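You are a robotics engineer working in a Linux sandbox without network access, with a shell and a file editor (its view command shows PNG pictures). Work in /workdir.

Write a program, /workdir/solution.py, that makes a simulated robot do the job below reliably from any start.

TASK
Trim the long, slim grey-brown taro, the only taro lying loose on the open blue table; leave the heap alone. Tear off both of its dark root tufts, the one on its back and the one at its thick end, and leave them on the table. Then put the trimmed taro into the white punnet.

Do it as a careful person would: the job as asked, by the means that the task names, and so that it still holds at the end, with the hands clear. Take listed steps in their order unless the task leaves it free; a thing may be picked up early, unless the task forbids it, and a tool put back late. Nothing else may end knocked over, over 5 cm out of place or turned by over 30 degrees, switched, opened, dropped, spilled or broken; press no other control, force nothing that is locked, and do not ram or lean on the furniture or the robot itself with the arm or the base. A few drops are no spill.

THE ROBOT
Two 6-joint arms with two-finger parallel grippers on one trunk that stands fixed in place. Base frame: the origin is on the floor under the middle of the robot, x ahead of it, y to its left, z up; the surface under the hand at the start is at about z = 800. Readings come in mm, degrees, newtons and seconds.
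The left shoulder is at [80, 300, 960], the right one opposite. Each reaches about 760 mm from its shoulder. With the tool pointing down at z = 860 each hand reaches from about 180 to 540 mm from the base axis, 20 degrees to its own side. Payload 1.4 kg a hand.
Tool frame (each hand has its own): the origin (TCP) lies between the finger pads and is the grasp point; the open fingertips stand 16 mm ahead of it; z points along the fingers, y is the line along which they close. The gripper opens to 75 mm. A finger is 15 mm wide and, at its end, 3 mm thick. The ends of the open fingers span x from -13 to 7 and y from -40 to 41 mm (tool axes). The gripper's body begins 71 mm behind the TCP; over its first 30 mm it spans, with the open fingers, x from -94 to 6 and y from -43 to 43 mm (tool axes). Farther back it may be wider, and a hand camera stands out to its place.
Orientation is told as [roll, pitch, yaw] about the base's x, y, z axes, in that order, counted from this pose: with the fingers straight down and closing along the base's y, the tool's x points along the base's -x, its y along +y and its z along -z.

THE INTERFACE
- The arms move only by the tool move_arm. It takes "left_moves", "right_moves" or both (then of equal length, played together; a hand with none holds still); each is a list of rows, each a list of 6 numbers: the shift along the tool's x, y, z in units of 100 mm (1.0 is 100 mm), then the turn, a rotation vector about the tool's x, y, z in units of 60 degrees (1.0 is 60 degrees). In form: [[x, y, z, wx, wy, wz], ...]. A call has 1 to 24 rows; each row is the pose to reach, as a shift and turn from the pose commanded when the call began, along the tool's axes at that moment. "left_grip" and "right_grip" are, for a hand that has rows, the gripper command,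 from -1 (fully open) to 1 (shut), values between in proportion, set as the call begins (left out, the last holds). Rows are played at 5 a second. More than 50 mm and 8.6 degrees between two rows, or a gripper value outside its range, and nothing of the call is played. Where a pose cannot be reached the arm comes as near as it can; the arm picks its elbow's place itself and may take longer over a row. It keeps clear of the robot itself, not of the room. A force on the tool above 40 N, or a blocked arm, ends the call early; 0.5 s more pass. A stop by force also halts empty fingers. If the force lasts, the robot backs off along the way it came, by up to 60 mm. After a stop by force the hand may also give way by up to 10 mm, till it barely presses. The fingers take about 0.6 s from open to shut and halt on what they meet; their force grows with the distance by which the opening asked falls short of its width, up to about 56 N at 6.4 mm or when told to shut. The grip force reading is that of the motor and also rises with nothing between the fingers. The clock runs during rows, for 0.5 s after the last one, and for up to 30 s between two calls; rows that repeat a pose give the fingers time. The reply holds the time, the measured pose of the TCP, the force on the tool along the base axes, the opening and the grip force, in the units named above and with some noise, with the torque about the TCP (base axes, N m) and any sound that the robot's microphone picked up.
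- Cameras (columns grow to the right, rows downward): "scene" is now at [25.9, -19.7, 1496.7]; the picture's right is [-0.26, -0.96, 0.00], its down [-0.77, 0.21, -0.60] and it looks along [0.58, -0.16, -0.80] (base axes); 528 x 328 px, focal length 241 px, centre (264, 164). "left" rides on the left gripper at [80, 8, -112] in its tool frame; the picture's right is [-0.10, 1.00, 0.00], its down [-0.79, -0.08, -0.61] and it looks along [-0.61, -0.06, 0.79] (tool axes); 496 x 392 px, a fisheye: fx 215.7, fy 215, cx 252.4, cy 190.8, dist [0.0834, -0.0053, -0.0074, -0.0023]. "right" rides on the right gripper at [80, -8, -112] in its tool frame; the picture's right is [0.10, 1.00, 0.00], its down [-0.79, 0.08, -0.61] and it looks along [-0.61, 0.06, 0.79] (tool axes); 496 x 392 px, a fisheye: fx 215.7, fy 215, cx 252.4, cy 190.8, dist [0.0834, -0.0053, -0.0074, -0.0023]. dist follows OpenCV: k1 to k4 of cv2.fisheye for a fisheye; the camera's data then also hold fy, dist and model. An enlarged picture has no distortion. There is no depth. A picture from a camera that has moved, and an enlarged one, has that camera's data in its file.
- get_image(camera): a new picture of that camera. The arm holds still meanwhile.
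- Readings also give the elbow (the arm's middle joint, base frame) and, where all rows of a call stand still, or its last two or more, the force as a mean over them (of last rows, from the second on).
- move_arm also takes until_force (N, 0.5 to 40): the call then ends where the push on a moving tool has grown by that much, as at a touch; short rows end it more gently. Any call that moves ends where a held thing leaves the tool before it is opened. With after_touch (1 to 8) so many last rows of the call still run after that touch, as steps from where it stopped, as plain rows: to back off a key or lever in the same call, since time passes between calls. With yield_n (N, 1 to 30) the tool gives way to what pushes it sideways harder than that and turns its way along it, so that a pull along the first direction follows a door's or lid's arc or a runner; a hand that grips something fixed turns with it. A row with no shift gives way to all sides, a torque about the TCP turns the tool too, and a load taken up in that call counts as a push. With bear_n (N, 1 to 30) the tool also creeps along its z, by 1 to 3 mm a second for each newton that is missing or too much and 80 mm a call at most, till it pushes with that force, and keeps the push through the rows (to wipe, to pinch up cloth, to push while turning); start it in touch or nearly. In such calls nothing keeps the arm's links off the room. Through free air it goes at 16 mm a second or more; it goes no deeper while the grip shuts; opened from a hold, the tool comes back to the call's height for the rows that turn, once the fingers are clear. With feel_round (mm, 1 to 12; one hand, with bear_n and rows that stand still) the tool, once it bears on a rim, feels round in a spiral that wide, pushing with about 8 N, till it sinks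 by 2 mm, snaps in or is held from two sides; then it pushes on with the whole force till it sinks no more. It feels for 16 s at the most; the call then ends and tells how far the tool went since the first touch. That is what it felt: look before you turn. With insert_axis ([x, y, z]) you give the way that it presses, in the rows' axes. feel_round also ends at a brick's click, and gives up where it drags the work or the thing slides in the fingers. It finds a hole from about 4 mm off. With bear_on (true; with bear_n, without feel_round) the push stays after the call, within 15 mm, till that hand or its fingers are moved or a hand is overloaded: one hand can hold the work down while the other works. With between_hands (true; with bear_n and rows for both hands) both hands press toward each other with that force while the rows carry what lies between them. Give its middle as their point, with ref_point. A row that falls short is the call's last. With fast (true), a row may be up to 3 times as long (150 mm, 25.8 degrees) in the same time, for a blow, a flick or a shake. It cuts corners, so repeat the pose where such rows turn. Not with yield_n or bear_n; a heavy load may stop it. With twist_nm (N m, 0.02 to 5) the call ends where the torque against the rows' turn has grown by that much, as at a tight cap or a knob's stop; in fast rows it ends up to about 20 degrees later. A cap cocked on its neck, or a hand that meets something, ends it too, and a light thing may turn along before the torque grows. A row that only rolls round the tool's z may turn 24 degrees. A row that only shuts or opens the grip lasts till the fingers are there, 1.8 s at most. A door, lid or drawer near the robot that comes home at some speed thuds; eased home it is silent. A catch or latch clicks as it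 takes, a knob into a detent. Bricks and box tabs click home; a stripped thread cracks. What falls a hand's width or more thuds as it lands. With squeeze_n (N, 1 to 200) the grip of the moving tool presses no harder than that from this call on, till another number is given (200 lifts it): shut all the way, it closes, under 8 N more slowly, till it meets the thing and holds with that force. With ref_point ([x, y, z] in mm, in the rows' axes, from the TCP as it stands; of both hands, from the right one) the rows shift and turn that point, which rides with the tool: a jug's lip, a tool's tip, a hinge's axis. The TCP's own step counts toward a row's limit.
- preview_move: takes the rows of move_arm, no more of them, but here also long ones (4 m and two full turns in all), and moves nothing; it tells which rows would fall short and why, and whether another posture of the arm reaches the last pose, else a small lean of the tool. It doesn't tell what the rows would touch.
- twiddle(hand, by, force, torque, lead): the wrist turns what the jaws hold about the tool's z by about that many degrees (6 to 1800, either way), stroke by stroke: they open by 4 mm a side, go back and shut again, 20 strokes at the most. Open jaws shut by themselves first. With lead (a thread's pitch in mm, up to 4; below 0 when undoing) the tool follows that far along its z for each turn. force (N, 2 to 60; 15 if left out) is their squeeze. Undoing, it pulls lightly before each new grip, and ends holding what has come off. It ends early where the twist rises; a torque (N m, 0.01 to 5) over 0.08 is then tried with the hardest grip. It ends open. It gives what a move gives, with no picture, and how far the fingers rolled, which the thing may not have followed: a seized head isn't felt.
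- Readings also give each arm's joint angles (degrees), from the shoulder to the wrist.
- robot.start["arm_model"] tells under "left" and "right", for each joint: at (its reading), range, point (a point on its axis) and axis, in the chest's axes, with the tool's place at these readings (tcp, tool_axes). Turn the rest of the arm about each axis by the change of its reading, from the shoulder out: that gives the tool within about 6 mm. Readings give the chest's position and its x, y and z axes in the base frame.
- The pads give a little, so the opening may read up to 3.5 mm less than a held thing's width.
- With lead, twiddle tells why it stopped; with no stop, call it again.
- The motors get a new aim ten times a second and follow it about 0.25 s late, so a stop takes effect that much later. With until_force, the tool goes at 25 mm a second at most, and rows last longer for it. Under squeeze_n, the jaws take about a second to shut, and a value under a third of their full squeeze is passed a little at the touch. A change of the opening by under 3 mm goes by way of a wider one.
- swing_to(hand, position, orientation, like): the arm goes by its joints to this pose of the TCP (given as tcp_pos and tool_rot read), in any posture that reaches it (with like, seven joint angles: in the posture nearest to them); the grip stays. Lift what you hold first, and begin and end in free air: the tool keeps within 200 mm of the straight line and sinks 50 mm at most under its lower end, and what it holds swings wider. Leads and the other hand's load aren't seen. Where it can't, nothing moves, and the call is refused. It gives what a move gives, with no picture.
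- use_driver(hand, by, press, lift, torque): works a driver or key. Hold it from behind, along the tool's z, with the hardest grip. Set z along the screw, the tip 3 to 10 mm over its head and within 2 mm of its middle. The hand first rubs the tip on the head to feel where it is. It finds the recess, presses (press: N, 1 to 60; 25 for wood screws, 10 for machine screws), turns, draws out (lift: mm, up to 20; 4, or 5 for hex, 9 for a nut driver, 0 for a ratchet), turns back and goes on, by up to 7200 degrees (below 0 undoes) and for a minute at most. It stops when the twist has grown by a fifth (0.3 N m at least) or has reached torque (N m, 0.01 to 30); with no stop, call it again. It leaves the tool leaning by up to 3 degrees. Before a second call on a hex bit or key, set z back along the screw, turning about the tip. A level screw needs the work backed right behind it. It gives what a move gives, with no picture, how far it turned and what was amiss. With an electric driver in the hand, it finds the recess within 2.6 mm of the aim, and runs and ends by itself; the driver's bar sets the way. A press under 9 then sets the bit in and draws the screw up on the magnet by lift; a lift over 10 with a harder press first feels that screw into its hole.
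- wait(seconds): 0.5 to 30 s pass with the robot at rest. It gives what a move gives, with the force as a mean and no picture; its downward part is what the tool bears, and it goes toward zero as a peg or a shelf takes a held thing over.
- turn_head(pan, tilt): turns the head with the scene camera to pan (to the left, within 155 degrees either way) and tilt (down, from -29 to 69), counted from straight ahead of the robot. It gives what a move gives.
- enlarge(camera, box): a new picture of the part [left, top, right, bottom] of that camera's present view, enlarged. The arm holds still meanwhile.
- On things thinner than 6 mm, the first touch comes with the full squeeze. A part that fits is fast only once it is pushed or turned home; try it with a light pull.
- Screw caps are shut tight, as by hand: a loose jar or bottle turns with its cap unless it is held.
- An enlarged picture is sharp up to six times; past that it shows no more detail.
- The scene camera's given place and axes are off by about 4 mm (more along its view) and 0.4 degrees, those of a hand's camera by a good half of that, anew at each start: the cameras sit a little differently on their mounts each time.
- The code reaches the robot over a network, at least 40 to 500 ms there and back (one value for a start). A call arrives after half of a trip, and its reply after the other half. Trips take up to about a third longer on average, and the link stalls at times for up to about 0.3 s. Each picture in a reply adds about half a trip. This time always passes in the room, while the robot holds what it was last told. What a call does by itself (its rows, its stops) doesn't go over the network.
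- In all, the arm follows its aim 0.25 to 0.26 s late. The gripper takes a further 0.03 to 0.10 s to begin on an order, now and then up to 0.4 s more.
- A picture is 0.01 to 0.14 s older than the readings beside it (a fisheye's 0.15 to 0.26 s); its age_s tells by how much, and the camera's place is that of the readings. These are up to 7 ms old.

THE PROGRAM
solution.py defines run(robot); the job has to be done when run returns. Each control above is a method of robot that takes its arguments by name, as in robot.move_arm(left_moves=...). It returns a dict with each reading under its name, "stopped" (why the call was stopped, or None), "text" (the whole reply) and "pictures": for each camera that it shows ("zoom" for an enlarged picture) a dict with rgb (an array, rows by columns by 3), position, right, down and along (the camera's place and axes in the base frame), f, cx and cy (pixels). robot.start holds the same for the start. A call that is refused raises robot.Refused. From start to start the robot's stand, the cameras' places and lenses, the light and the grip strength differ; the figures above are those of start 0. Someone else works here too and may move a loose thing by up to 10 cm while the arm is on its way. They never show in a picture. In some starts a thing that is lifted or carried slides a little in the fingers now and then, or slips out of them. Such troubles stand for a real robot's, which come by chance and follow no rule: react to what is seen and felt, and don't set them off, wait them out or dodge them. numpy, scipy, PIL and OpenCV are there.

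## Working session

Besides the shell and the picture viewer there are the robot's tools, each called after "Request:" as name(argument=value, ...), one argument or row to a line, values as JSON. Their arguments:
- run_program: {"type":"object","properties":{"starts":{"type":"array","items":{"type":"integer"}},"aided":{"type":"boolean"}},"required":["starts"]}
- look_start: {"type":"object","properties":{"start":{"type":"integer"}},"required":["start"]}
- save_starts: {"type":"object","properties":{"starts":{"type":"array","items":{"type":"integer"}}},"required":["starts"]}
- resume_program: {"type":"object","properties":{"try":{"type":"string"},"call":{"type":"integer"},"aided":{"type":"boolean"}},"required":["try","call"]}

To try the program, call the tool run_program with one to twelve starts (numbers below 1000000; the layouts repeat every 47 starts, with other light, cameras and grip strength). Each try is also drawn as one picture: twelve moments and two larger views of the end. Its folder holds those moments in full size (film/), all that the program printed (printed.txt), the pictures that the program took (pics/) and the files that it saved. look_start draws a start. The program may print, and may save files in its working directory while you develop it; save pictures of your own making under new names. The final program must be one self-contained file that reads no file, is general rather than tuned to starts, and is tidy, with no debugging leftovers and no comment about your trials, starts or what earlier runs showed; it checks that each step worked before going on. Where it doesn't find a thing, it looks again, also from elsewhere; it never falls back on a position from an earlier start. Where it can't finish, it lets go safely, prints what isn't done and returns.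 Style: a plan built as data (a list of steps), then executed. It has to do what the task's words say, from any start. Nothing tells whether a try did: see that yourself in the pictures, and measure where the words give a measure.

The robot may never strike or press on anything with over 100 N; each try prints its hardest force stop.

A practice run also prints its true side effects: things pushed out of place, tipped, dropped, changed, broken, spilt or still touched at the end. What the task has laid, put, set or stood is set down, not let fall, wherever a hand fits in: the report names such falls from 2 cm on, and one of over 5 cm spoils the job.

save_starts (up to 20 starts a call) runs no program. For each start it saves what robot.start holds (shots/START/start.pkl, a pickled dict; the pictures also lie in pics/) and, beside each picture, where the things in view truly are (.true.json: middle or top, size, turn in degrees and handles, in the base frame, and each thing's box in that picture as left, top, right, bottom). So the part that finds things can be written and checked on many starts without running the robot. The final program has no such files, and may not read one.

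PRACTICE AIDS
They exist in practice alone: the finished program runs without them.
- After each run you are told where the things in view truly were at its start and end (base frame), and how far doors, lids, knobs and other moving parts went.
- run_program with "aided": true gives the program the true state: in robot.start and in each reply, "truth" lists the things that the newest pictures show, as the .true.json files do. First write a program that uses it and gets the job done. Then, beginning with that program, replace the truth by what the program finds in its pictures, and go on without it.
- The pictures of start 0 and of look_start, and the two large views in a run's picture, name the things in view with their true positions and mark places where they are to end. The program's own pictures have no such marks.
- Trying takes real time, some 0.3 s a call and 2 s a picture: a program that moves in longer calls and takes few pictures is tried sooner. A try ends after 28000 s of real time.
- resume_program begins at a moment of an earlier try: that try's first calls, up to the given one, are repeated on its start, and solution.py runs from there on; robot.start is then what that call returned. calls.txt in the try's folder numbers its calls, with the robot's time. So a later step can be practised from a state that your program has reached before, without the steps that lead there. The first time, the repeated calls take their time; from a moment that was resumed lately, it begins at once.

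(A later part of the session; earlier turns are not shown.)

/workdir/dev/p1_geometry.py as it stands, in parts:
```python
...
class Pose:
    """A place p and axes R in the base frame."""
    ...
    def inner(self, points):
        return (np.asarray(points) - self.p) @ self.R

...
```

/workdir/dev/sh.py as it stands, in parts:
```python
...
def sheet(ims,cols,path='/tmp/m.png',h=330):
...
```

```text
{'stray taro': ([587.0, -78.0, 821.0], -152.0, 23), 'top root': ([388.0, 94.0, 807.0], -39.0, 0), 'side root': ([420.0, -84.0, 806.0], 112.0, 92)}

start 104: the program ran to its end; ended at 187 s after 172 calls; force stops 0; side effects: long taro is still touched; picture: runs/018_start104/film.png
truly, at the start (base frame, mm): slim grey stray taro middle [557.0, 126.0, 817.0], turned -90.0 degrees; punnet middle [685.0, -80.0, 827.0], turned -90.0 degrees; right work glove middle [520.0, -396.0, 804.0], turned -94.0 degrees; top root tuft middle [558.0, 124.0, 845.0], turned -90.0 degrees; side root tuft middle [569.0, 91.0, 823.0], turned -90.0 degrees; mud cake middle [623.0, 513.0, 804.0], turned -80.0 degrees; left work glove middle [704.0, -395.0, 804.0], turned -87.0 degrees; mud cake middle [517.0, 644.0, 805.0], turned -105.0 degrees; scrubbing brush middle [847.0, 341.0, 842.0], turned -15.0 degrees
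truly, at the end (base frame, mm): slim grey stray taro middle [560.0, -58.0, 889.0], turned -155.0 degrees; punnet middle [685.0, -80.0, 827.0], turned -90.0 degrees; side root tuft middle [515.0, -8.0, 810.0], turned -156.0 degrees; top root tuft middle [479.0, -42.0, 807.0], turned -96.0 degrees; right work glove middle [520.0, -396.0, 804.0], turned -94.0 degrees; mud cake middle [623.0, 513.0, 804.0], turned -80.0 degrees; left work glove middle [704.0, -395.0, 804.0], turned -87.0 degrees; mud cake middle [517.0, 644.0, 805.0], turned -105.0 degrees
4.0], -101.0, 17)}
{'stray taro': ([482.0, 50.0, 819.0], -101.0, 17), 'top root': ([479.0, -42.0, 807.0], -96.0, 0), 'side root': ([486.0, 14.0, 824.0], -101.0, 17)}
True
True
True [117] right p [491.3 -17.7 841.2] err [  5.    0.8 -22.9] F [-4.0, -0.8, -0.8] w 74.9 gf 0.0 None
True [123] right p [488.1   2.1 831. ] err [ 0.4 -0.9 -1. ] F [-7.0, -3.3, -0.1] w 37.8 gf 0.0 None {'stray taro': ([483.0, 50.0, 820.0], -101.0, 17), 'top root': ([479.0, -42.0, 807.0], -96.0, 0), 'side root': ([487.0, 13.0, 825.0], -101.0, 17)}
pop [127] right p [489.8   2.4 830.5] err [ 0.8 -2.6 -0.8] F [0.7, -0.7, 1.4] w 0.0 gf 0.0 None {'stray taro': ([484.0, 50.0, 820.0], -101.0, 17), 'top root': ([479.0, -42.0, 807.0], -96.0, 0), 'side root': ([515.0, -8.0, 810.0], -156.0, 99)}
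0 None 9.5 [130] right p [489.9  -6.  834.8] err [ 2.7 -0.7 -9.9] F [-7.6, -2.3, 0.3] w 0.0 gf 0.0 None
1 None 21.5 [131] right p [493.8 -17.7 837. ] err [  8.7  -1.7 -20.8] F [3.6, 0.7, 0.4] w 0.0 gf 0.1 None
[131] left p [484.9  60.  824.1] err [-1.2  0.6 -1.1] F [-0.1, -0.4, -1.1] w 35.3 gf 56.8 None {'stray taro': ([484.0, 50.0, 820.0], -101.0, 17), 'top root': ([479.0, -42.0, 807.0], -96.0, 0), 'side root': ([515.0, -8.0, 810.0], -156.0, 99)}
True [135] right p [498.2 -99.8 855.7] err [-18.3   1.1 -22.1] F [7.2, 2.6, 0.3] w 0.0 gf 0.1 None
[142] right p [ 499.1 -100.2  826.7] err [0.4 0.1 0.1] F [3.7, 0.7, 2.0] w 0.0 gf 0.0 None {'stray taro': ([484.0, 50.0, 821.0], -101.0, 17), 'top root': ([479.0, -42.0, 807.0], -96.0, 0), 'side root': ([515.0, -8.0, 810.0], -156.0, 99)}
{'stray taro': ([484.0, 50.0, 821.0], -101.0, 17), 'top root': ([479.0, -42.0, 807.0], -96.0, 0), 'side root': ([515.0, -8.0, 810.0], -156.0, 99)}
{'stray taro': ([472.0, 52.0, 817.0], -110.0, 35), 'top root': ([479.0, -42.0, 807.0], -96.0, 0), 'side root': ([515.0, -8.0, 810.0], -156.0, 99)}
True [158] right p [461.1  13.7 859.5] err [  2.5  -2.4 -49.7] F [-8.4, -4.7, 1.1] w 74.9 gf 0.0 None
[166] right p [470.7  46.4 822.2] err [ 0.4 -0.2  0.8] F [2.0, 1.7, 0.0] w 34.6 gf 56.6 None {'stray taro': ([475.0, 50.0, 817.0], -110.0, 28), 'top root': ([479.0, -42.0, 807.0], -96.0, 0), 'side root': ([515.0, -8.0, 810.0], -156.0, 99)}
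True [171] right p [554.4 -62.7 894.8] err [  41.8   71.5 -116.2] F [1.7, -0.2, 0.0] w 34.6 gf 57.0 None {'stray taro': ([560.0, -58.0, 889.0], -155.0, 29), 'top root': ([479.0, -42.0, 807.0], -96.0, 0), 'side root': ([515.0, -8.0, 810.0], -156.0, 99)}
TROUBLE the right hand cannot reach [679. -83. 893.]

start 105: the program ran to its end; ended at 159 s after 180 calls; force stops 0; side effects: none; picture: runs/018_start105/film.png
truly, at the start (base frame, mm): slim grey stray taro middle [507.0, 76.0, 817.0], turned -90.0 degrees; punnet middle [635.0, -130.0, 827.0], turned -90.0 degrees; right work glove middle [470.0, -446.0, 804.0], turned -94.0 degrees; mud cake middle [573.0, 463.0, 804.0], turned -80.0 degrees; top root tuft middle [508.0, 74.0, 845.0], turned -90.0 degrees; side root tuft middle [519.0, 41.0, 823.0], turned -90.0 degrees; left work glove middle [654.0, -445.0, 804.0], turned -87.0 degrees; mud cake middle [467.0, 594.0, 805.0], turned -105.0 degrees; scrubbing brush middle [797.0, 291.0, 842.0], turned -15.0 degrees; hand brush middle [820.0, -410.0, 839.0], turned -86.0 degrees
truly, at the end (base frame, mm): slim grey stray taro middle [629.0, -132.0, 821.0], turned -156.0 degrees; punnet middle [635.0, -130.0, 827.0], turned -90.0 degrees; right work glove middle [470.0, -446.0, 804.0], turned -94.0 degrees; top root tuft middle [425.0, -45.0, 807.0], turned -92.0 degrees; side root tuft middle [444.0, -12.0, 807.0], turned -105.0 degrees; mud cake middle [573.0, 463.0, 804.0], turned -80.0 degrees; left work glove middle [654.0, -445.0, 804.0], turned -87.0 degrees; mud cake middle [467.0, 594.0, 805.0], turned -105.0 degrees; scrubbing brush middle [797.0, 291.0, 842.0], turned -15.0 degrees
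0, 17), 'top root': ([425.0, -45.0, 807.0], -92.0, 0), 'side root': ([438.0, 15.0, 824.0], -99.0, 17)}
pop [123] right p [450.2   5.3 826.4] err [ 2.7 -1.6  0.1] F [3.0, 1.7, 0.0] w 0.0 gf 0.1 None {'stray taro': ([433.0, 52.0, 819.0], -99.0, 17), 'top root': ([425.0, -45.0, 807.0], -92.0, 0), 'side root': ([444.0, -12.0, 807.0], -105.0, 88)}
0 None 12.9 [126] right p [452.1  -5.3 833.6] err [  3.9  -1.  -12.8] F [-4.7, -1.4, 0.1] w 0.0 gf 0.0 None
1 None 26.4 [127] right p [455.6 -17.4 838.8] err [  7.9  -1.4 -25.8] F [-0.3, 0.3, 0.0] w 0.0 gf 0.1 None
[127] left p [444.   62.  821.6] err [ 2.   0.1 -1. ] F [2.4, -0.5, -1.0] w 35.0 gf 58.1 None {'stray taro': ([433.0, 52.0, 819.0], -99.0, 17), 'top root': ([425.0, -45.0, 807.0], -92.0, 0), 'side root': ([444.0, -12.0, 807.0], -105.0, 88)}
True [131] right p [ 457.9 -100.1  856.7] err [-18.9   0.5 -23. ] F [1.9, 0.1, 0.3] w 0.0 gf 0.0 None
[138] right p [ 457.6 -100.2  824.6] err [1.9 0.7 1.5] F [-1.1, -0.3, 2.7] w 0.0 gf 0.0 None {'stray taro': ([433.0, 52.0, 819.0], -99.0, 17), 'top root': ([425.0, -45.0, 807.0], -92.0, 0), 'side root': ([444.0, -12.0, 807.0], -105.0, 88)}
{'stray taro': ([433.0, 52.0, 819.0], -99.0, 17), 'top root': ([425.0, -45.0, 807.0], -92.0, 0), 'side root': ([444.0, -12.0, 807.0], -105.0, 88)}
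{'stray taro': ([421.0, 53.0, 817.0], -108.0, 35), 'top root': ([425.0, -45.0, 807.0], -92.0, 0), 'side root': ([444.0, -12.0, 807.0], -105.0, 88)}
True [155] right p [420.6  18.4 860.7] err [ -0.2  -1.7 -49. ] F [2.7, 0.8, 1.8] w 74.9 gf 0.0 None
[161] right p [429.   49.4 823.1] err [-0.6 -0.1  0.4] F [-1.3, -1.9, 1.0] w 35.7 gf 57.3 None {'stray taro': ([422.0, 53.0, 817.0], -108.0, 35), 'top root': ([425.0, -45.0, 807.0], -92.0, 0), 'side root': ([444.0, -12.0, 807.0], -105.0, 88)}
True [166] right p [ 509.8 -111.2  885. ] err [  50.5   73.1 -110.6] F [4.0, 0.8, -2.5] w 35.3 gf 55.2 None {'stray taro': ([504.0, -110.0, 879.0], -156.0, 35), 'top root': ([425.0, -45.0, 807.0], -92.0, 0), 'side root': ([444.0, -12.0, 807.0], -105.0, 88)}
True [170] right p [ 637.3 -133.7  892.2] err [-37.4  -1.2 -51. ] F [-6.2, -2.5, -1.1] w 35.3 gf 55.3 None {'stray taro': ([632.0, -133.0, 885.0], -157.0, 35), 'top root': ([425.0, -45.0, 807.0], -92.0, 0), 'side root': ([444.0, -12.0, 807.0], -105.0, 88)}
[173] right p [ 636.1 -133.   827.3] err [ 3.2 -0.1 -0.3] F [-4.5, -1.2, 2.6] w 35.3 gf 55.7 None {'stray taro': ([631.0, -132.0, 821.0], -156.0, 35)}
{'stray taro': ([629.0, -132.0, 821.0], -156.0, 35)}

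start 106: the program ran to its end; ended at 197 s after 172 calls; force stops 0; side effects: none; picture: runs/018_start106/film.png
truly, at the start (base frame, mm): slim grey stray taro middle [507.0, 126.0, 817.0], turned -90.0 degrees; punnet middle [635.0, -80.0, 827.0], turned -90.0 degrees; right work glove middle [470.0, -396.0, 804.0], turned -94.0 degrees; top root tuft middle [508.0, 124.0, 845.0], turned -90.0 degrees; side root tuft middle [519.0, 91.0, 823.0], turned -90.0 degrees; left work glove middle [654.0, -395.0, 804.0], turned -87.0 degrees; mud cake middle [573.0, 513.0, 804.0], turned -80.0 degrees; mud cake middle [467.0, 644.0, 805.0], turned -105.0 degrees; scrubbing brush middle [797.0, 341.0, 842.0], turned -15.0 degrees; hand brush middle [820.0, -360.0, 839.0], turned -86.0 degrees
truly, at the end (base frame, mm): slim grey stray taro middle [636.0, -80.0, 821.0], turned -153.0 degrees; punnet middle [635.0, -80.0, 827.0], turned -90.0 degrees; right work glove middle [470.0, -396.0, 804.0], turned -94.0 degrees; top root tuft middle [452.0, 79.0, 809.0], turned -89.0 degrees; side root tuft middle [465.0, -81.0, 806.0], turned 124.0 degrees; left work glove middle [654.0, -395.0, 804.0], turned -87.0 degrees; mud cake middle [573.0, 513.0, 804.0], turned -80.0 degrees; scrubbing brush middle [797.0, 341.0, 842.0], turned -15.0 degrees; mud cake middle [467.0, 644.0, 805.0], turned -105.0 degrees; hand brush middle [820.0, -360.0, 839.0], turned -86.0 degrees
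9.1 gf 26.9 None {'stray taro': ([433.0, 45.0, 817.0], -96.0, 18), 'top root': ([452.0, 79.0, 809.0], -89.0, 113), 'side root': ([439.0, 8.0, 816.0], -103.0, 14)}
0 None 10.0 [118] right p [441.6  -6.8 831.1] err [ 3.4 -1.1 -9.7] F [4.8, 1.1, -0.5] w 18.9 gf 26.4 None
1 None 23.6 [119] right p [445.  -19.9 833.7] err [  9.9  -1.1 -21.8] F [-2.2, -2.4, -0.5] w 18.9 gf 26.0 None
[119] left p [432.4  58.1 820. ] err [0.7 0.2 3.1] F [-1.1, -0.6, 0.6] w 34.6 gf 56.3 None {'stray taro': ([433.0, 45.0, 817.0], -96.0, 18), 'top root': ([452.0, 79.0, 809.0], -89.0, 113), 'side root': ([443.0, -12.0, 822.0], -112.0, 21)}
True [123] right p [447.4 -98.3 857.2] err [-20.7   0.8 -22.2] F [4.9, 2.2, -0.8] w 18.5 gf 27.3 None
[130] right p [ 446.7 -100.3  829.5] err [-1.2  0.7 -2.3] F [-2.3, 0.2, 3.8] w 18.5 gf 27.0 None {'stray taro': ([433.0, 44.0, 817.0], -96.0, 18), 'top root': ([452.0, 79.0, 809.0], -89.0, 113), 'side root': ([452.0, -94.0, 816.0], -145.0, 24)}
{'stray taro': ([433.0, 44.0, 817.0], -96.0, 18), 'top root': ([452.0, 79.0, 809.0], -89.0, 113), 'side root': ([465.0, -81.0, 806.0], 124.0, 92)}
{'stray taro': ([421.0, 46.0, 817.0], -106.0, 35), 'top root': ([452.0, 79.0, 809.0], -89.0, 113), 'side root': ([465.0, -81.0, 806.0], 124.0, 92)}
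True [146] right p [409.4  14.3 860.3] err [  0.2  -0.2 -48.8] F [-1.4, 0.6, 1.2] w 75.0 gf 0.0 None
[153] right p [418.1  45.7 823. ] err [-0.8  0.1  0.7] F [0.9, 0.2, 0.6] w 34.9 gf 55.8 None {'stray taro': ([423.0, 45.0, 817.0], -105.0, 27), 'top root': ([452.0, 79.0, 809.0], -89.0, 113), 'side root': ([465.0, -81.0, 806.0], 124.0, 92)}
True [158] right p [500.6 -59.  887.5] err [  48.1   71.7 -111.7] F [-3.0, -1.0, -2.4] w 34.9 gf 55.8 None {'stray taro': ([508.0, -60.0, 882.0], -154.0, 27), 'top root': ([452.0, 79.0, 809.0], -89.0, 113), 'side root': ([465.0, -81.0, 806.0], 124.0, 92)}
True [162] right p [625.2 -82.1 893.6] err [-37.   -1.9 -53.1] F [0.8, 0.5, 0.1] w 34.9 gf 56.0 None {'stray taro': ([634.0, -81.0, 884.0], -154.0, 27), 'top root': ([452.0, 79.0, 809.0], -89.0, 113), 'side root': ([465.0, -81.0, 806.0], 124.0, 92)}
[165] right p [627.2 -79.9 829.7] err [ 0.2 -0.8 -1. ] F [5.7, 2.3, 1.7] w 34.9 gf 55.4 None {'stray taro': ([636.0, -79.0, 821.0], -154.0, 27), 'top root': ([452.0, 79.0, 809.0], -89.0, 113), 'side root': ([465.0, -81.0, 806.0], 124.0, 92)}
{'stray taro': ([636.0, -80.0, 821.0], -153.0, 23), 'top root': ([452.0, 79.0, 809.0], -89.0, 113), 'side root': ([465.0, -81.0, 806.0], 124.0, 92)}

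start 107: the program ran to its end; ended at 174 s after 173 calls; force stops 0; side effects: none; picture: runs/018_start107/film.png
truly, at the start (base frame, mm): slim grey stray taro middle [457.0, 76.0, 817.0], turned -90.0 degrees; punnet middle [585.0, -130.0, 827.0], turned -90.0 degrees; right work glove middle [420.0, -446.0, 804.0], turned -94.0 degrees; mud cake middle [523.0, 463.0, 804.0], turned -80.0 degrees; top root tuft middle [458.0, 74.0, 845.0], turned -90.0 degrees; left work glove middle [604.0, -445.0, 804.0], turned -87.0 degrees; side root tuft middle [469.0, 41.0, 823.0], turned -90.0 degrees; mud cake middle [417.0, 594.0, 805.0], turned -105.0 degrees; scrubbing brush middle [747.0, 291.0, 842.0], turned -15.0 degrees; hand brush middle [770.0, -410.0, 839.0], turned -86.0 degrees; muddy taro middle [804.0, 480.0, 818.0], turned -50.0 degrees
truly, at the end (base frame, mm): slim grey stray taro middle [581.0, -130.0, 821.0], turned -155.0 degrees; punnet middle [585.0, -130.0, 827.0], turned -90.0 degrees; side root tuft middle [416.0, -111.0, 810.0], turned -100.0 degrees; right work glove middle [420.0, -446.0, 804.0], turned -94.0 degrees; top root tuft middle [379.0, -55.0, 807.0], turned -96.0 degrees; mud cake middle [523.0, 463.0, 804.0], turned -80.0 degrees; left work glove middle [604.0, -445.0, 804.0], turned -87.0 degrees; scrubbing brush middle [747.0, 291.0, 842.0], turned -15.0 degrees; mud cake middle [417.0, 594.0, 805.0], turned -105.0 degrees; hand brush middle [770.0, -410.0, 839.0], turned -86.0 degrees
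([384.0, 43.0, 817.0], -101.0, 17), 'top root': ([379.0, -55.0, 807.0], -96.0, 0), 'side root': ([388.0, 6.0, 823.0], -101.0, 17)}
pop [116] right p [397.7   3.1 827.4] err [ 1.5 -1.   0.2] F [-1.7, -1.1, 0.0] w 20.0 gf 26.5 None {'stray taro': ([385.0, 43.0, 817.0], -101.0, 17), 'top root': ([379.0, -55.0, 807.0], -96.0, 0), 'side root': ([391.0, 2.0, 816.0], -96.0, 4)}
0 None 12.7 [119] right p [399.9  -9.2 829.9] err [  7.3  -0.2 -11. ] F [-8.2, -2.2, 0.2] w 20.0 gf 27.1 None
1 None 24.4 [120] right p [404.3 -19.8 832.7] err [ 12.3  -1.9 -21.6] F [-4.9, -1.3, -0.3] w 20.0 gf 27.0 None
[120] left p [393.7  59.  822.6] err [-0.4  2.   0.4] F [-2.1, 0.3, 0.4] w 35.7 gf 57.3 None {'stray taro': ([385.0, 43.0, 817.0], -101.0, 17), 'top root': ([379.0, -55.0, 807.0], -96.0, 0), 'side root': ([396.0, -20.0, 822.0], -105.0, 16)}
True [124] right p [ 404.4 -100.2  857.2] err [-18.6   2.2 -23.8] F [7.2, 1.7, -0.9] w 19.9 gf 26.9 None
[131] right p [404.9 -99.6 827.5] err [-0.1  2.  -0.6] F [0.3, -0.4, 5.2] w 19.9 gf 26.4 None {'stray taro': ([384.0, 43.0, 817.0], -101.0, 17), 'top root': ([379.0, -55.0, 807.0], -96.0, 0), 'side root': ([400.0, -102.0, 816.0], -130.0, 11)}
{'stray taro': ([384.0, 43.0, 817.0], -101.0, 17), 'top root': ([379.0, -55.0, 807.0], -96.0, 0), 'side root': ([416.0, -111.0, 810.0], -100.0, 99)}
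{'stray taro': ([372.0, 45.0, 817.0], -110.0, 35), 'top root': ([379.0, -55.0, 807.0], -96.0, 0), 'side root': ([416.0, -111.0, 810.0], -100.0, 99)}
True [148] right p [367.5  17.1 860.5] err [  0.1  -0.4 -49. ] F [-3.1, -2.4, 0.0] w 74.9 gf 0.0 None
[153] right p [378.8  48.6 823.7] err [-1.8 -0.2  0.7] F [-2.3, -2.5, 1.1] w 34.9 gf 58.7 None {'stray taro': ([375.0, 44.0, 817.0], -109.0, 31), 'top root': ([379.0, -55.0, 807.0], -96.0, 0), 'side root': ([416.0, -111.0, 810.0], -100.0, 99)}
True [158] right p [ 458.5 -104.5  889.1] err [  47.6   73.4 -113.4] F [-3.0, -1.2, -4.4] w 34.9 gf 58.4 None {'stray taro': ([456.0, -108.0, 882.0], -154.0, 31), 'top root': ([379.0, -55.0, 807.0], -96.0, 0), 'side root': ([416.0, -111.0, 810.0], -100.0, 99)}
True [163] right p [ 586.9 -127.7  892.9] err [-38.7  -1.8 -50.9] F [-5.8, -2.4, -1.1] w 34.9 gf 58.5 None {'stray taro': ([585.0, -132.0, 885.0], -155.0, 31), 'top root': ([379.0, -55.0, 807.0], -96.0, 0)}
[166] right p [ 585.  -126.6  828.6] err [ 1.9 -0.  -0.9] F [-0.3, -0.7, 2.3] w 34.9 gf 58.7 None {'stray taro': ([583.0, -131.0, 821.0], -154.0, 31)}
{'stray taro': ([581.0, -130.0, 821.0], -155.0, 35)}

start 108: the program ran to its end; ended at 135 s after 159 calls; force stops 0; side effects: long taro is still touched; picture: runs/018_start108/film.png
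truly, at the start (base frame, mm): slim grey stray taro middle [507.0, 176.0, 817.0], turned -90.0 degrees; punnet middle [635.0, -30.0, 827.0], turned -90.0 degrees; right work glove middle [470.0, -346.0, 804.0], turned -94.0 degrees; top root tuft middle [508.0, 174.0, 845.0], turned -90.0 degrees; side root tuft middle [519.0, 141.0, 823.0], turned -90.0 degrees; left work glove middle [654.0, -345.0, 804.0], turned -87.0 degrees; mud cake middle [573.0, 563.0, 804.0], turned -80.0 degrees; mud cake middle [467.0, 694.0, 805.0], turned -105.0 degrees; scrubbing brush middle [797.0, 391.0, 842.0], turned -15.0 degrees; hand brush middle [820.0, -310.0, 839.0], turned -86.0 degrees
truly, at the end (base frame, mm): slim grey stray taro middle [510.0, -9.0, 879.0], turned -154.0 degrees; punnet middle [635.0, -30.0, 827.0], turned -90.0 degrees; top root tuft middle [420.0, -62.0, 807.0], turned -100.0 degrees; side root tuft middle [463.0, -112.0, 809.0], turned -162.0 degrees; right work glove middle [470.0, -346.0, 804.0], turned -94.0 degrees; left work glove middle [654.0, -345.0, 804.0], turned -87.0 degrees; mud cake middle [573.0, 563.0, 804.0], turned -80.0 degrees; scrubbing brush middle [797.0, 391.0, 842.0], turned -15.0 degrees
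}
{'stray taro': ([428.0, 49.0, 817.0], -97.0, 18), 'top root': ([424.0, -48.0, 807.0], -92.0, 0), 'side root': ([434.0, 13.0, 822.0], -97.0, 18)}
True
True
True [109] right p [433.3 -19.  843.4] err [  0.3   0.5 -25.4] F [0.5, 0.0, 0.9] w 74.8 gf 0.1 None
True [114] right p [429.8  -1.8 827.7] err [ 1.5 -0.2 -1.9] F [3.4, -0.3, 0.9] w 37.8 gf 0.0 None {'stray taro': ([430.0, 49.0, 817.0], -97.0, 18), 'top root': ([424.0, -48.0, 807.0], -92.0, 0), 'side root': ([436.0, 12.0, 822.0], -97.0, 18)}
pop [118] right p [430.   -1.3 828. ] err [ 1.  -0.5 -1.7] F [-0.3, -1.1, 2.1] w 19.6 gf 27.4 None {'stray taro': ([430.0, 48.0, 817.0], -97.0, 18), 'top root': ([424.0, -48.0, 807.0], -92.0, 0), 'side root': ([437.0, 3.0, 814.0], -88.0, 24)}
0 None 9.2 [121] right p [430.1 -10.6 827.9] err [ 6.7  1.7 -8.6] F [-2.5, -1.0, 1.3] w 19.4 gf 26.9 None
1 None 21.8 [122] right p [432.6 -22.8 830.1] err [ 12.9   2.2 -19.7] F [-0.6, 0.8, 0.3] w 19.4 gf 26.5 None
[122] left p [424.7  57.6 824.1] err [-3.1 -2.1  1.2] F [-1.3, 0.2, 2.9] w 34.2 gf 51.3 None {'stray taro': ([430.0, 48.0, 817.0], -97.0, 18), 'top root': ([424.0, -48.0, 807.0], -92.0, 0), 'side root': ([436.0, -17.0, 816.0], -101.0, 28)}
True [126] right p [442.  -98.3 856.3] err [-20.    0.9 -21.5] F [5.0, 0.2, -1.4] w 19.2 gf 25.9 None
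[133] right p [441.5 -99.7 828.5] err [-1.   0.9 -1.1] F [-0.5, -0.2, 4.6] w 19.1 gf 28.5 None {'stray taro': ([431.0, 48.0, 817.0], -97.0, 18), 'top root': ([420.0, -62.0, 807.0], -100.0, 0), 'side root': ([450.0, -99.0, 815.0], -121.0, 12)}
{'stray taro': ([431.0, 48.0, 817.0], -97.0, 18), 'top root': ([420.0, -62.0, 807.0], -100.0, 0), 'side root': ([463.0, -112.0, 809.0], -162.0, 78)}
{'stray taro': ([419.0, 49.0, 817.0], -107.0, 35), 'top root': ([420.0, -62.0, 807.0], -100.0, 0), 'side root': ([463.0, -112.0, 809.0], -162.0, 78)}
True [149] right p [399.   11.3 859.3] err [  1.6   2.2 -48.6] F [-6.0, -3.2, -0.1] w 75.0 gf 0.1 None
[153] right p [410.9  41.4 822.8] err [ 0.3 -0.4  0.1] F [-1.9, -2.1, 0.3] w 35.8 gf 55.7 None {'stray taro': ([423.0, 49.0, 817.0], -107.0, 31), 'top root': ([420.0, -62.0, 807.0], -100.0, 0), 'side root': ([463.0, -112.0, 809.0], -162.0, 78)}
True [158] right p [493.7 -14.1 885.2] err [  50.3   73.1 -110.7] F [-4.5, -4.9, -1.3] w 35.8 gf 56.1 None {'stray taro': ([510.0, -9.0, 879.0], -154.0, 32), 'top root': ([420.0, -62.0, 807.0], -100.0, 0), 'side root': ([463.0, -112.0, 809.0], -162.0, 78)}
TROUBLE the right hand cannot reach [622. -35. 893.]

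start 109: the program ran to its end; ended at 156 s after 189 calls; force stops 0; side effects: none; picture: runs/018_start109/film.png
truly, at the start (base frame, mm): slim grey stray taro middle [457.0, 126.0, 817.0], turned -90.0 degrees; punnet middle [585.0, -80.0, 827.0], turned -90.0 degrees; right work glove middle [420.0, -396.0, 804.0], turned -94.0 degrees; top root tuft middle [458.0, 124.0, 845.0], turned -90.0 degrees; side root tuft middle [469.0, 91.0, 823.0], turned -90.0 degrees; left work glove middle [604.0, -395.0, 804.0], turned -87.0 degrees; mud cake middle [523.0, 513.0, 804.0], turned -80.0 degrees; scrubbing brush middle [747.0, 341.0, 842.0], turned -15.0 degrees; mud cake middle [417.0, 644.0, 805.0], turned -105.0 degrees; hand brush middle [770.0, -360.0, 839.0], turned -86.0 degrees
truly, at the end (base frame, mm): slim grey stray taro middle [586.0, -82.0, 821.0], turned -152.0 degrees; punnet middle [585.0, -80.0, 827.0], turned -90.0 degrees; top root tuft middle [457.0, 277.0, 807.0], turned 176.0 degrees; right work glove middle [420.0, -396.0, 804.0], turned -94.0 degrees; side root tuft middle [388.0, -30.0, 809.0], turned 52.0 degrees; left work glove middle [604.0, -395.0, 804.0], turned -87.0 degrees; mud cake middle [523.0, 513.0, 804.0], turned -80.0 degrees; scrubbing brush middle [747.0, 341.0, 842.0], turned -15.0 degrees; hand brush middle [770.0, -360.0, 839.0], turned -86.0 degrees; mud cake middle [417.0, 644.0, 805.0], turned -105.0 degrees
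2.8 831.7] err [-1.9 -3.2 -0.9] F [-0.9, 0.0, -0.8] w 0.0 gf 0.1 None {'stray taro': ([379.0, 41.0, 818.0], -98.0, 20), 'top root': ([457.0, 277.0, 807.0], 176.0, 0), 'side root': ([388.0, -30.0, 809.0], 52.0, 114)}
0 None 11.9 [128] right p [394.7  -6.8 838.1] err [ -0.6  -3.6 -12.7] F [2.2, 1.4, -1.3] w 0.0 gf 0.1 None
1 None 24.2 [129] right p [398.  -17.8 842.7] err [  3.1  -4.2 -24.5] F [-4.9, -1.5, -0.1] w 0.0 gf 0.0 None
[129] left p [384.   57.8 823.5] err [-2.6 -2.7  1.5] F [-0.8, -0.8, 0.0] w 34.2 gf 55.4 None {'stray taro': ([379.0, 41.0, 818.0], -98.0, 20), 'top root': ([457.0, 277.0, 807.0], 176.0, 0), 'side root': ([388.0, -30.0, 809.0], 52.0, 114)}
True [133] right p [ 401.1 -100.1  855.5] err [-18.    1.  -22.1] F [-0.7, -1.3, -1.0] w 0.0 gf 0.0 None
[140] right p [ 399.5 -100.8  823.4] err [3.6 2.2 1.7] F [-0.2, -0.8, 1.6] w 0.0 gf 0.2 None {'stray taro': ([379.0, 41.0, 818.0], -98.0, 21), 'top root': ([457.0, 277.0, 807.0], 176.0, 0), 'side root': ([388.0, -30.0, 809.0], 52.0, 114)}
{'stray taro': ([379.0, 41.0, 818.0], -98.0, 21), 'top root': ([457.0, 277.0, 807.0], 176.0, 0), 'side root': ([388.0, -30.0, 809.0], 52.0, 114)}
{'stray taro': ([370.0, 40.0, 817.0], -106.0, 23), 'side root': ([388.0, -30.0, 809.0], 52.0, 114)}
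True [160] right p [360.6   8.9 860.3] err [  1.9   1.7 -50.2] F [-0.1, -0.1, -1.8] w 75.0 gf 0.1 None
[167] right p [371.7  40.6 822.4] err [ 0.6 -0.3  0.4] F [1.6, 1.8, 0.5] w 35.0 gf 58.7 None {'stray taro': ([372.0, 40.0, 817.0], -103.0, 22), 'top root': ([457.0, 277.0, 807.0], 176.0, 0), 'side root': ([388.0, -30.0, 809.0], 52.0, 114)}
True [172] right p [453.5 -56.7 883.8] err [  51.5   72.5 -109.8] F [-2.2, -0.3, -1.7] w 35.0 gf 58.5 None {'stray taro': ([458.0, -60.0, 879.0], -151.0, 23), 'top root': ([457.0, 277.0, 807.0], 176.0, 0), 'side root': ([388.0, -30.0, 809.0], 52.0, 114)}
True [179] right p [580.1 -79.2 890.3] err [-35.4  -1.4 -50.1] F [6.3, 2.3, -0.6] w 35.0 gf 58.4 None {'stray taro': ([588.0, -83.0, 885.0], -152.0, 23), 'top root': ([457.0, 277.0, 807.0], 176.0, 0), 'side root': ([388.0, -30.0, 809.0], 52.0, 114)}
[182] right p [580.7 -78.2 825.8] err [ 3.5 -0.7  1.3] F [-0.2, 0.5, 1.5] w 35.0 gf 59.5 None {'stray taro': ([588.0, -82.0, 821.0], -152.0, 23), 'top root': ([457.0, 277.0, 807.0], 176.0, 0), 'side root': ([388.0, -30.0, 809.0], 52.0, 114)}
{'stray taro': ([586.0, -82.0, 821.0], -152.0, 23), 'top root': ([457.0, 277.0, 807.0], 176.0, 0), 'side root': ([388.0, -30.0, 809.0], 52.0, 114)}
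```

```bash
cd /workdir; grep -l MOVED runs/018_*/printed.txt; grep -h "MOVED" runs/018_*/printed.txt | cut -c1-250; grep -c False runs/018_*/printed.txt | tr '\n' ' '; cat > /tmp/a.py <<'E'
import pickle,sys,glob,numpy as np
exec(open('/workdir/dev/p1_geometry.py').read())
np.set_printoptions(precision=1,suppress=True,linewidth=200)
for d in sorted(glob.glob('/workdir/runs/018_*')):
    log,notes,_=pickle.load(open(d+'/log.pkl','rb'))
    off=np.array([float(x) for x in [l for l in open(d+'/printed.txt') if l.startswith('off')][0][5:].strip(' ]\n').split()])
    ats=[n for n in notes if n['tag']=='at'][::2]; pins=[n for n in notes if n['tag']=='pinch']
    out=[]
    for nm,a,p in zip(('top','side'),ats,pins):
        g=lambda n:[t for t in n['truth'] if t['name'].startswith(nm)]
        H=Pose(*a['hands']['right'][:2]); H2=Pose(*p['hands']['right'][:2])
        t0,t1=g(a),g(p)
        heard=[r.get('heard') for n,k,r in log[a['call']:p['call']] if r.get('heard')]
        out.append(f"{nm} in-hand {H.inner(t0[0]['centre']+off)} -> {H2.inner(t1[0]['centre']+off) if t1 else None} w {p['hands']['right'][2]} {heard}")
    print(d[-8:],off[:2],' | '.join(out))
E
python3 /tmp/a.py
```

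```text
runs/018_start100/printed.txt:0 runs/018_start101/printed.txt:0 runs/018_start102/printed.txt:0 runs/018_start103/printed.txt:0 runs/018_start104/printed.txt:0 runs/018_start105/printed.txt:0 runs/018_start106/printed.txt:0 runs/018_start107/printed.txt:0 runs/018_start108/printed.txt:0 runs/018_start109/printed.txt:0 runs/018_start18/printed.txt:0 runs/018_start43/printed.txt:0 start100 [  9.  -10.3] top in-hand [-0.1  0.1 16.3] -> [-1.2 -2.6 18.9] w 18.0 ['pop'] | side in-hand [-1.6  0.2 10.7] -> [ 8.6 -0.1  3.9] w 20.4 ['pop']
start101 [ 6.  -7.3] top in-hand [-3.5  1.4 20.3] -> [-1.3 33.8 94.2] w 0.0 ['pop'] | side in-hand [-1.   1.  10.5] -> [27.   7.4 -5.3] w 0.4 ['pop']
start102 [ 8.8 -4.5] top in-hand [-2.9  0.2 16.9] -> [-4.  -2.6 20.2] w 18.1 ['pop'] | side in-hand [-2.1  0.1  8.5] -> [-2.3 -0.9  7.8] w 21.0 ['pop']
start103 [0.8 3.9] top in-hand [-1.5  0.8 17.6] -> [ 7.7 14.  79.3] w 0.0 ['pop'] | side in-hand [-0.4  0.   9.3] -> [-2.7 -0.9  7.3] w 21.1 ['pop']
start104 [-0.7 -3.3] top in-hand [-2.  -0.5 19.1] -> [-0.3 -2.6 20.5] w 17.6 ['pop'] | side in-hand [-0.3 -0.1  9.9] -> [ 28.1 -20.5  -1.8] w 0.0 ['pop']
start105 [ 8.5 -1.8] top in-hand [-3.2 -1.2 16.9] -> [-3.  -1.4 20. ] w 17.5 ['pop'] | side in-hand [-3.6  0.8  8.4] -> [27.1  2.4 -2.6] w 0.0 ['pop']
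start106 [-2.4  1.1] top in-hand [-2.4  1.3 18.2] -> [13.8 -4.9 69.5] w 0.0 ['pop'] | side in-hand [-0.2  1.3  9.4] -> [ 4.3  0.1 13.1] w 19.1 ['pop']
start107 [6.9 4.3] top in-hand [-1.4  0.1 16.5] -> [-1.  -3.6 19.1] w 18.1 ['pop'] | side in-hand [-1.8  1.3  9. ] -> [ 6.9 -0.9  9.6] w 20.0 ['pop']
start108 [-7.7 -4.8] top in-hand [-2.9 -0.1 15.2] -> [-3.9 -2.2 15.8] w 19.0 [] | side in-hand [-1.3 -0.7 10.7] -> [11.1  0.8  8.5] w 19.6 ['pop']
start109 [2.2 3.3] top in-hand [-2.1  0.6 16.1] -> [-1.6 -2.8 15.9] w 18.8 [] | side in-hand [ 1.4  3.6 10. ] -> [35.3  9.2 -7.5] w 0.0 ['pop']
_start18 [5.5 5.5] top in-hand [-2.7  0.1 16.2] -> [-3.3 -2.9 16.5] w 19.4 [] | side in-hand [-1.8  0.2 10.9] -> [ 6.7 -1.  11.5] w 20.1 ['pop']
_start43 [-1.9 -6.6] top in-hand [-2.8 -1.2 16.8] -> [ 0.2 -1.1 19.8] w 17.5 ['pop'] | side in-hand [-1.9  1.   8.9] -> [23.   1.2  0.3] w 0.0 ['pop']
```

```bash
cd /workdir; cat > /tmp/a.py <<'E'
import pickle,sys,glob,numpy as np
exec(open('/workdir/dev/p1_geometry.py').read())
sys.path.insert(0,'/workdir/dev'); from sh import sheet
np.set_printoptions(precision=1,suppress=True,linewidth=200)
ims=[]
for d in sorted(glob.glob('/workdir/runs/018_*')):
    log,notes,_=pickle.load(open(d+'/log.pkl','rb'))
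    ats=[n for n in notes if n['tag']=='at'][::2]; pins=[n for n in notes if n['tag']=='pinch']
    out=[]
    for nm,a,p in zip(('top','side'),ats,pins):
        g=lambda n,nm:[(t['yaw'],t['tilt']) for t in n['truth'] if t['name'].startswith(nm)]
        H=Pose(*a['hands']['right'][:2]); H2=Pose(*p['hands']['right'][:2])
        e=lambda H:Rotation.from_matrix(H.R).as_euler('ZYZ',degrees=True)-[0,90,0]
        out.append(f"{nm} hand {e(H)}->{e(H2)} tuft {g(a,nm)}->{g(p,nm)} taro {g(p,'slim')} w {p['hands']['right'][2]}")
        if d[-3:] in('102','107','108','t18','103'): ims+= [(d[-3:]+nm+' at',a['picture']['rgb']*1.5),(d[-3:]+nm+' pinch',p['picture']['rgb']*1.5)]
    print(d[-3:],' | '.join(out))
sheet(ims,4,h=380)
E
python3 /tmp/a.py
```

```text
100 top hand [74.3 30.1  0.1]->[74.7 30.   0.4] tuft [(-101.0, 17)]->[(-89.0, 23)] taro [(-101.0, 17)] w 18.0 | side hand [104.   38.8  -0. ]->[104.5  39.2   0.8] tuft [(-101.0, 17)]->[(-95.0, 30)] taro [(-101.0, 17)] w 20.4
101 top hand [73.4 30.5 -0.1]->[74.  29.9 -0.3] tuft [(-101.0, 17)]->[(166.0, 180)] taro [(-100.0, 17)] w 0.0 | side hand [103.9  38.8  -0. ]->[103.9  39.3   0.4] tuft [(-100.0, 17)]->[(24.0, 95)] taro [(-100.0, 17)] w 0.4
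102 top hand [73.9 30.4  0.2]->[73.9 29.9 -0.2] tuft [(-101.0, 17)]->[(-89.0, 21)] taro [(-101.0, 17)] w 18.1 | side hand [104.   39.2   0.1]->[104.   39.3   0.2] tuft [(-101.0, 17)]->[(-102.0, 16)] taro [(-101.0, 17)] w 21.0
103 top hand [73.9 30.3  0. ]->[74.  29.9 -0. ] tuft [(-99.0, 19)]->[(-39.0, 0)] taro [(-99.0, 18)] w 0.0 | side hand [104.5  39.    0.5]->[104.3  39.4   0.5] tuft [(-99.0, 19)]->[(-101.0, 15)] taro [(-99.0, 19)] w 21.1
104 top hand [74.1 30.  -0. ]->[73.8 29.5 -0.4] tuft [(-102.0, 17)]->[(-89.0, 22)] taro [(-102.0, 17)] w 17.6 | side hand [104.  39.  -0.]->[103.4  39.2  -0.4] tuft [(-101.0, 17)]->[(-156.0, 99)] taro [(-101.0, 17)] w 0.0
105 top hand [73.9 30.6  0.4]->[74.1 30.3  0.4] tuft [(-99.0, 17)]->[(-85.0, 21)] taro [(-99.0, 17)] w 17.5 | side hand [104.   39.1   0.1]->[103.7  39.   -0.2] tuft [(-99.0, 17)]->[(-105.0, 88)] taro [(-99.0, 17)] w 0.0
106 top hand [73.7 30.3  0.2]->[73.6 29.7 -0.1] tuft [(-96.0, 18)]->[(-89.0, 113)] taro [(-96.0, 18)] w 0.0 | side hand [104.2  39.2   0.3]->[104.3  39.4   0.7] tuft [(-96.0, 18)]->[(-103.0, 14)] taro [(-96.0, 18)] w 19.1
107 top hand [74.1 29.9  0. ]->[74.7 30.   0.3] tuft [(-101.0, 17)]->[(-89.0, 22)] taro [(-101.0, 17)] w 18.1 | side hand [103.7  39.   -0.2]->[103.8  38.9  -0.1] tuft [(-101.0, 17)]->[(-96.0, 4)] taro [(-101.0, 17)] w 20.0
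108 top hand [73.9 30.3 -0.1]->[74.3 30.3  0.2] tuft [(-99.0, 17)]->[(-98.0, 17)] taro [(-99.0, 17)] w 19.0 | side hand [103.8  38.8   0.2]->[103.8  38.6   0.2] tuft [(-97.0, 18)]->[(-88.0, 24)] taro [(-97.0, 18)] w 19.6
109 top hand [73.7 30.   0.3]->[74.1 29.8  0.7] tuft [(-99.0, 18)]->[(-98.0, 18)] taro [(-99.0, 18)] w 18.8 | side hand [103.6  39.2  -0.9]->[103.7  39.2  -0.9] tuft [(-98.0, 20)]->[(52.0, 114)] taro [(-98.0, 20)] w 0.0
t18 top hand [73.8 29.7 -0.1]->[74.4 29.7  0.5] tuft [(-98.0, 18)]->[(-97.0, 19)] taro [(-98.0, 18)] w 19.4 | side hand [104.2  39.1   0. ]->[104.1  39.1  -0.2] tuft [(-97.0, 22)]->[(-93.0, 15)] taro [(-97.0, 21)] w 20.1
t43 top hand [73.7 30.2 -0. ]->[73.6 30.1  0.1] tuft [(-101.0, 17)]->[(-84.0, 23)] taro [(-101.0, 17)] w 17.5 | side hand [104.1  39.    0.2]->[104.1  39.    0.1] tuft [(-101.0, 17)]->[(-166.0, 88)] taro [(-101.0, 17)] w 0.0
```

View /tmp/m.png

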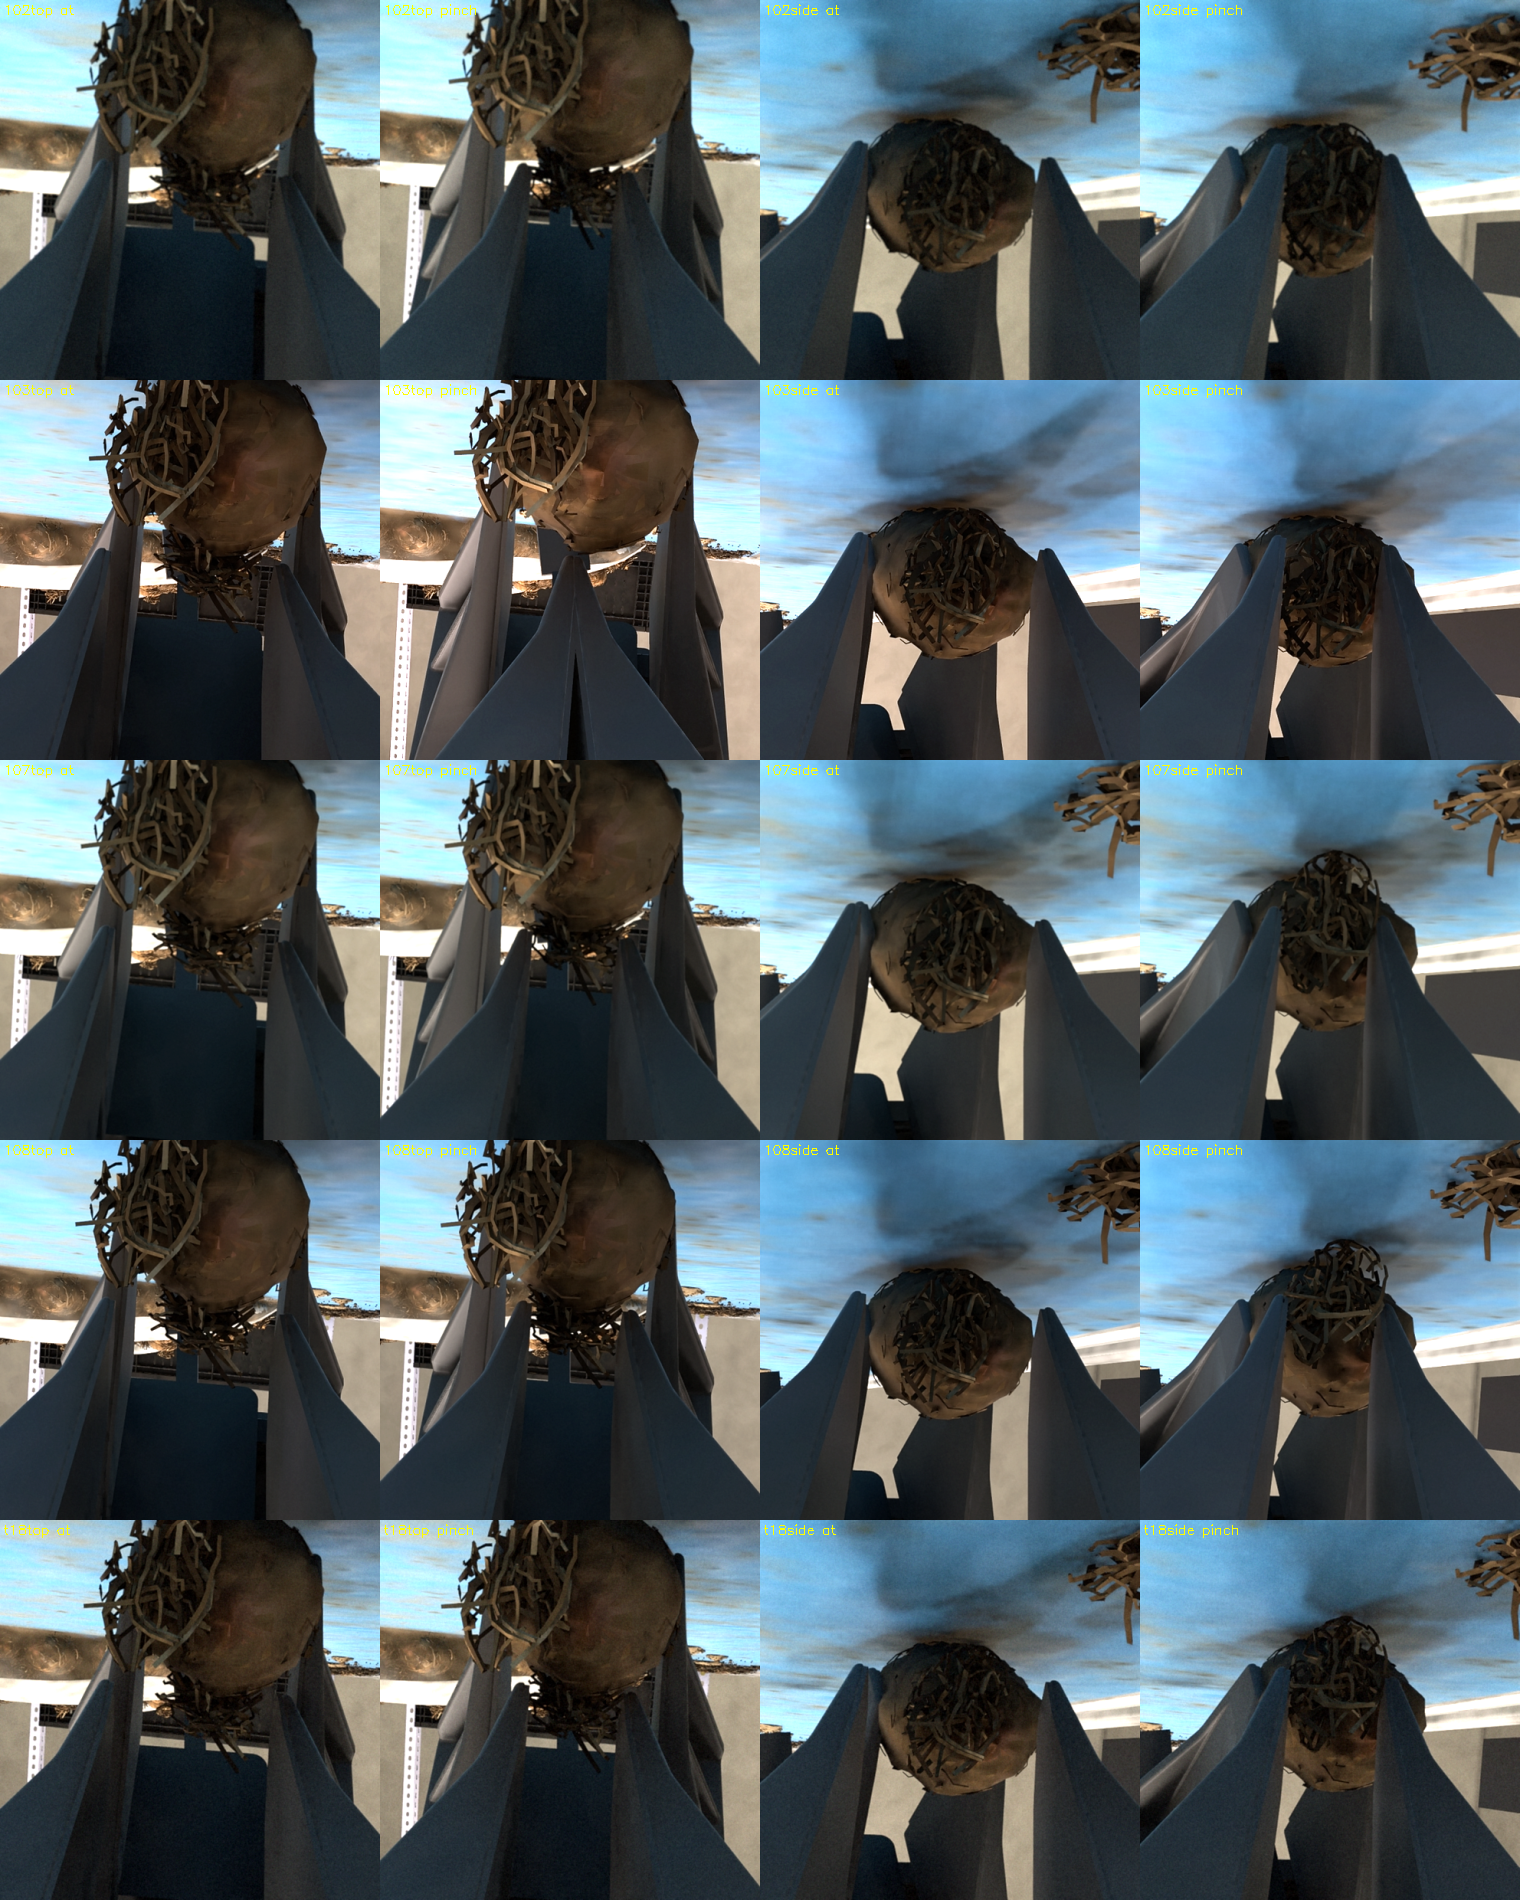

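```bash
cd /workdir; python3 - <<'E'
import pickle
for s in (101,104,106,43,109):
    log,notes,_=pickle.load(open(f'/workdir/runs/018_start{s}/log.pkl','rb'))
    print(s,[(i,len(k['right_moves'])) for i,(n,k,r) in enumerate(log) if k.get('squeeze_n')==30])
E
cat > dev/t2.py <<'E'
import numpy as np
RAMP=[(7,10),(12,3),(20,3),(30,3)]
def run(robot):
    r=robot.start
    def show(r):
        T={t['name'][:4]:(*map(int,t['centre']),int(t['yaw']),t['tilt']) for t in r.get('truth') or [] if 'root' in t['name'] or 'stray' in t['name']}
        print(r.get('time_s'),r.get('right_tcp_pos'),r.get('right_gripper_width'),r.get('right_gripper_force'),r['stopped'],r.get('heard'),*T.values())
    show(r)
    for f,n in RAMP:
        r=robot.move_arm(right_moves=[[0.]*6]*n,right_grip=1,squeeze_n=f); show(r)
E
cp dev/t2.py solution.py
```

```text
101 [(73, 5), (116, 5)]
104 [(80, 5), (127, 5)]
106 [(70, 5), (115, 5)]
43 [(74, 5), (117, 5)]
109 [(76, 5), (125, 5)]
```

Request:
resume_program(
  try="018_start101",
  call=72,
  aided=true,
)

```text
start 101: the program ran to its end; ended at 83 s after 4 calls; force stops 0; side effects: long taro is still touched; picture: runs/019_start101/film.png
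truly, at the start (base frame, mm): slim grey stray taro middle [457.0, 76.0, 817.0], turned -90.0 degrees; punnet middle [585.0, -130.0, 827.0], turned -90.0 degrees; right work glove middle [420.0, -446.0, 804.0], turned -94.0 degrees; mud cake middle [523.0, 463.0, 804.0], turned -80.0 degrees; top root tuft middle [458.0, 74.0, 845.0], turned -90.0 degrees; left work glove middle [604.0, -445.0, 804.0], turned -87.0 degrees; side root tuft middle [469.0, 41.0, 823.0], turned -90.0 degrees; mud cake middle [417.0, 594.0, 805.0], turned -105.0 degrees; scrubbing brush middle [747.0, 291.0, 842.0], turned -15.0 degrees; hand brush middle [770.0, -410.0, 839.0], turned -86.0 degrees; muddy taro middle [804.0, 480.0, 818.0], turned -50.0 degrees
truly, at the end (base frame, mm): slim grey stray taro middle [386.0, 58.0, 817.0], turned -100.0 degrees; punnet middle [585.0, -130.0, 827.0], turned -90.0 degrees; side root tuft middle [390.0, 22.0, 822.0], turned -100.0 degrees; top root tuft middle [350.0, 122.0, 807.0], turned -171.0 degrees; scrubbing brush middle [747.0, 291.0, 842.0], turned -15.0 degrees; mud cake middle [523.0, 463.0, 804.0], turned -80.0 degrees
73.8 [383.5, 39.2, 852.2] 34.0 0.1 None None (386, 58, 817, -101, 17) (387, 56, 845, -101, 17) (390, 22, 822, -101, 17)
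78.7 [381.9, 44.0, 853.2] 0.0 26.7 None pop (386, 58, 817, -100, 17) (390, 22, 822, -100, 17) (350, 122, 807, -171, 180)
80.2 [381.9, 44.0, 853.2] 0.0 26.2 None None (386, 58, 817, -100, 17) (390, 22, 822, -100, 17) (350, 122, 807, -171, 180)
81.6 [381.8, 44.1, 853.2] 0.0 26.0 None None (386, 58, 817, -100, 17) (390, 22, 822, -100, 17) (350, 122, 807, -171, 180)
83.0 [381.8, 44.1, 853.2] 0.0 26.2 None None (386, 58, 817, -100, 17) (390, 22, 822, -100, 17) (350, 122, 807, -171, 180)
```

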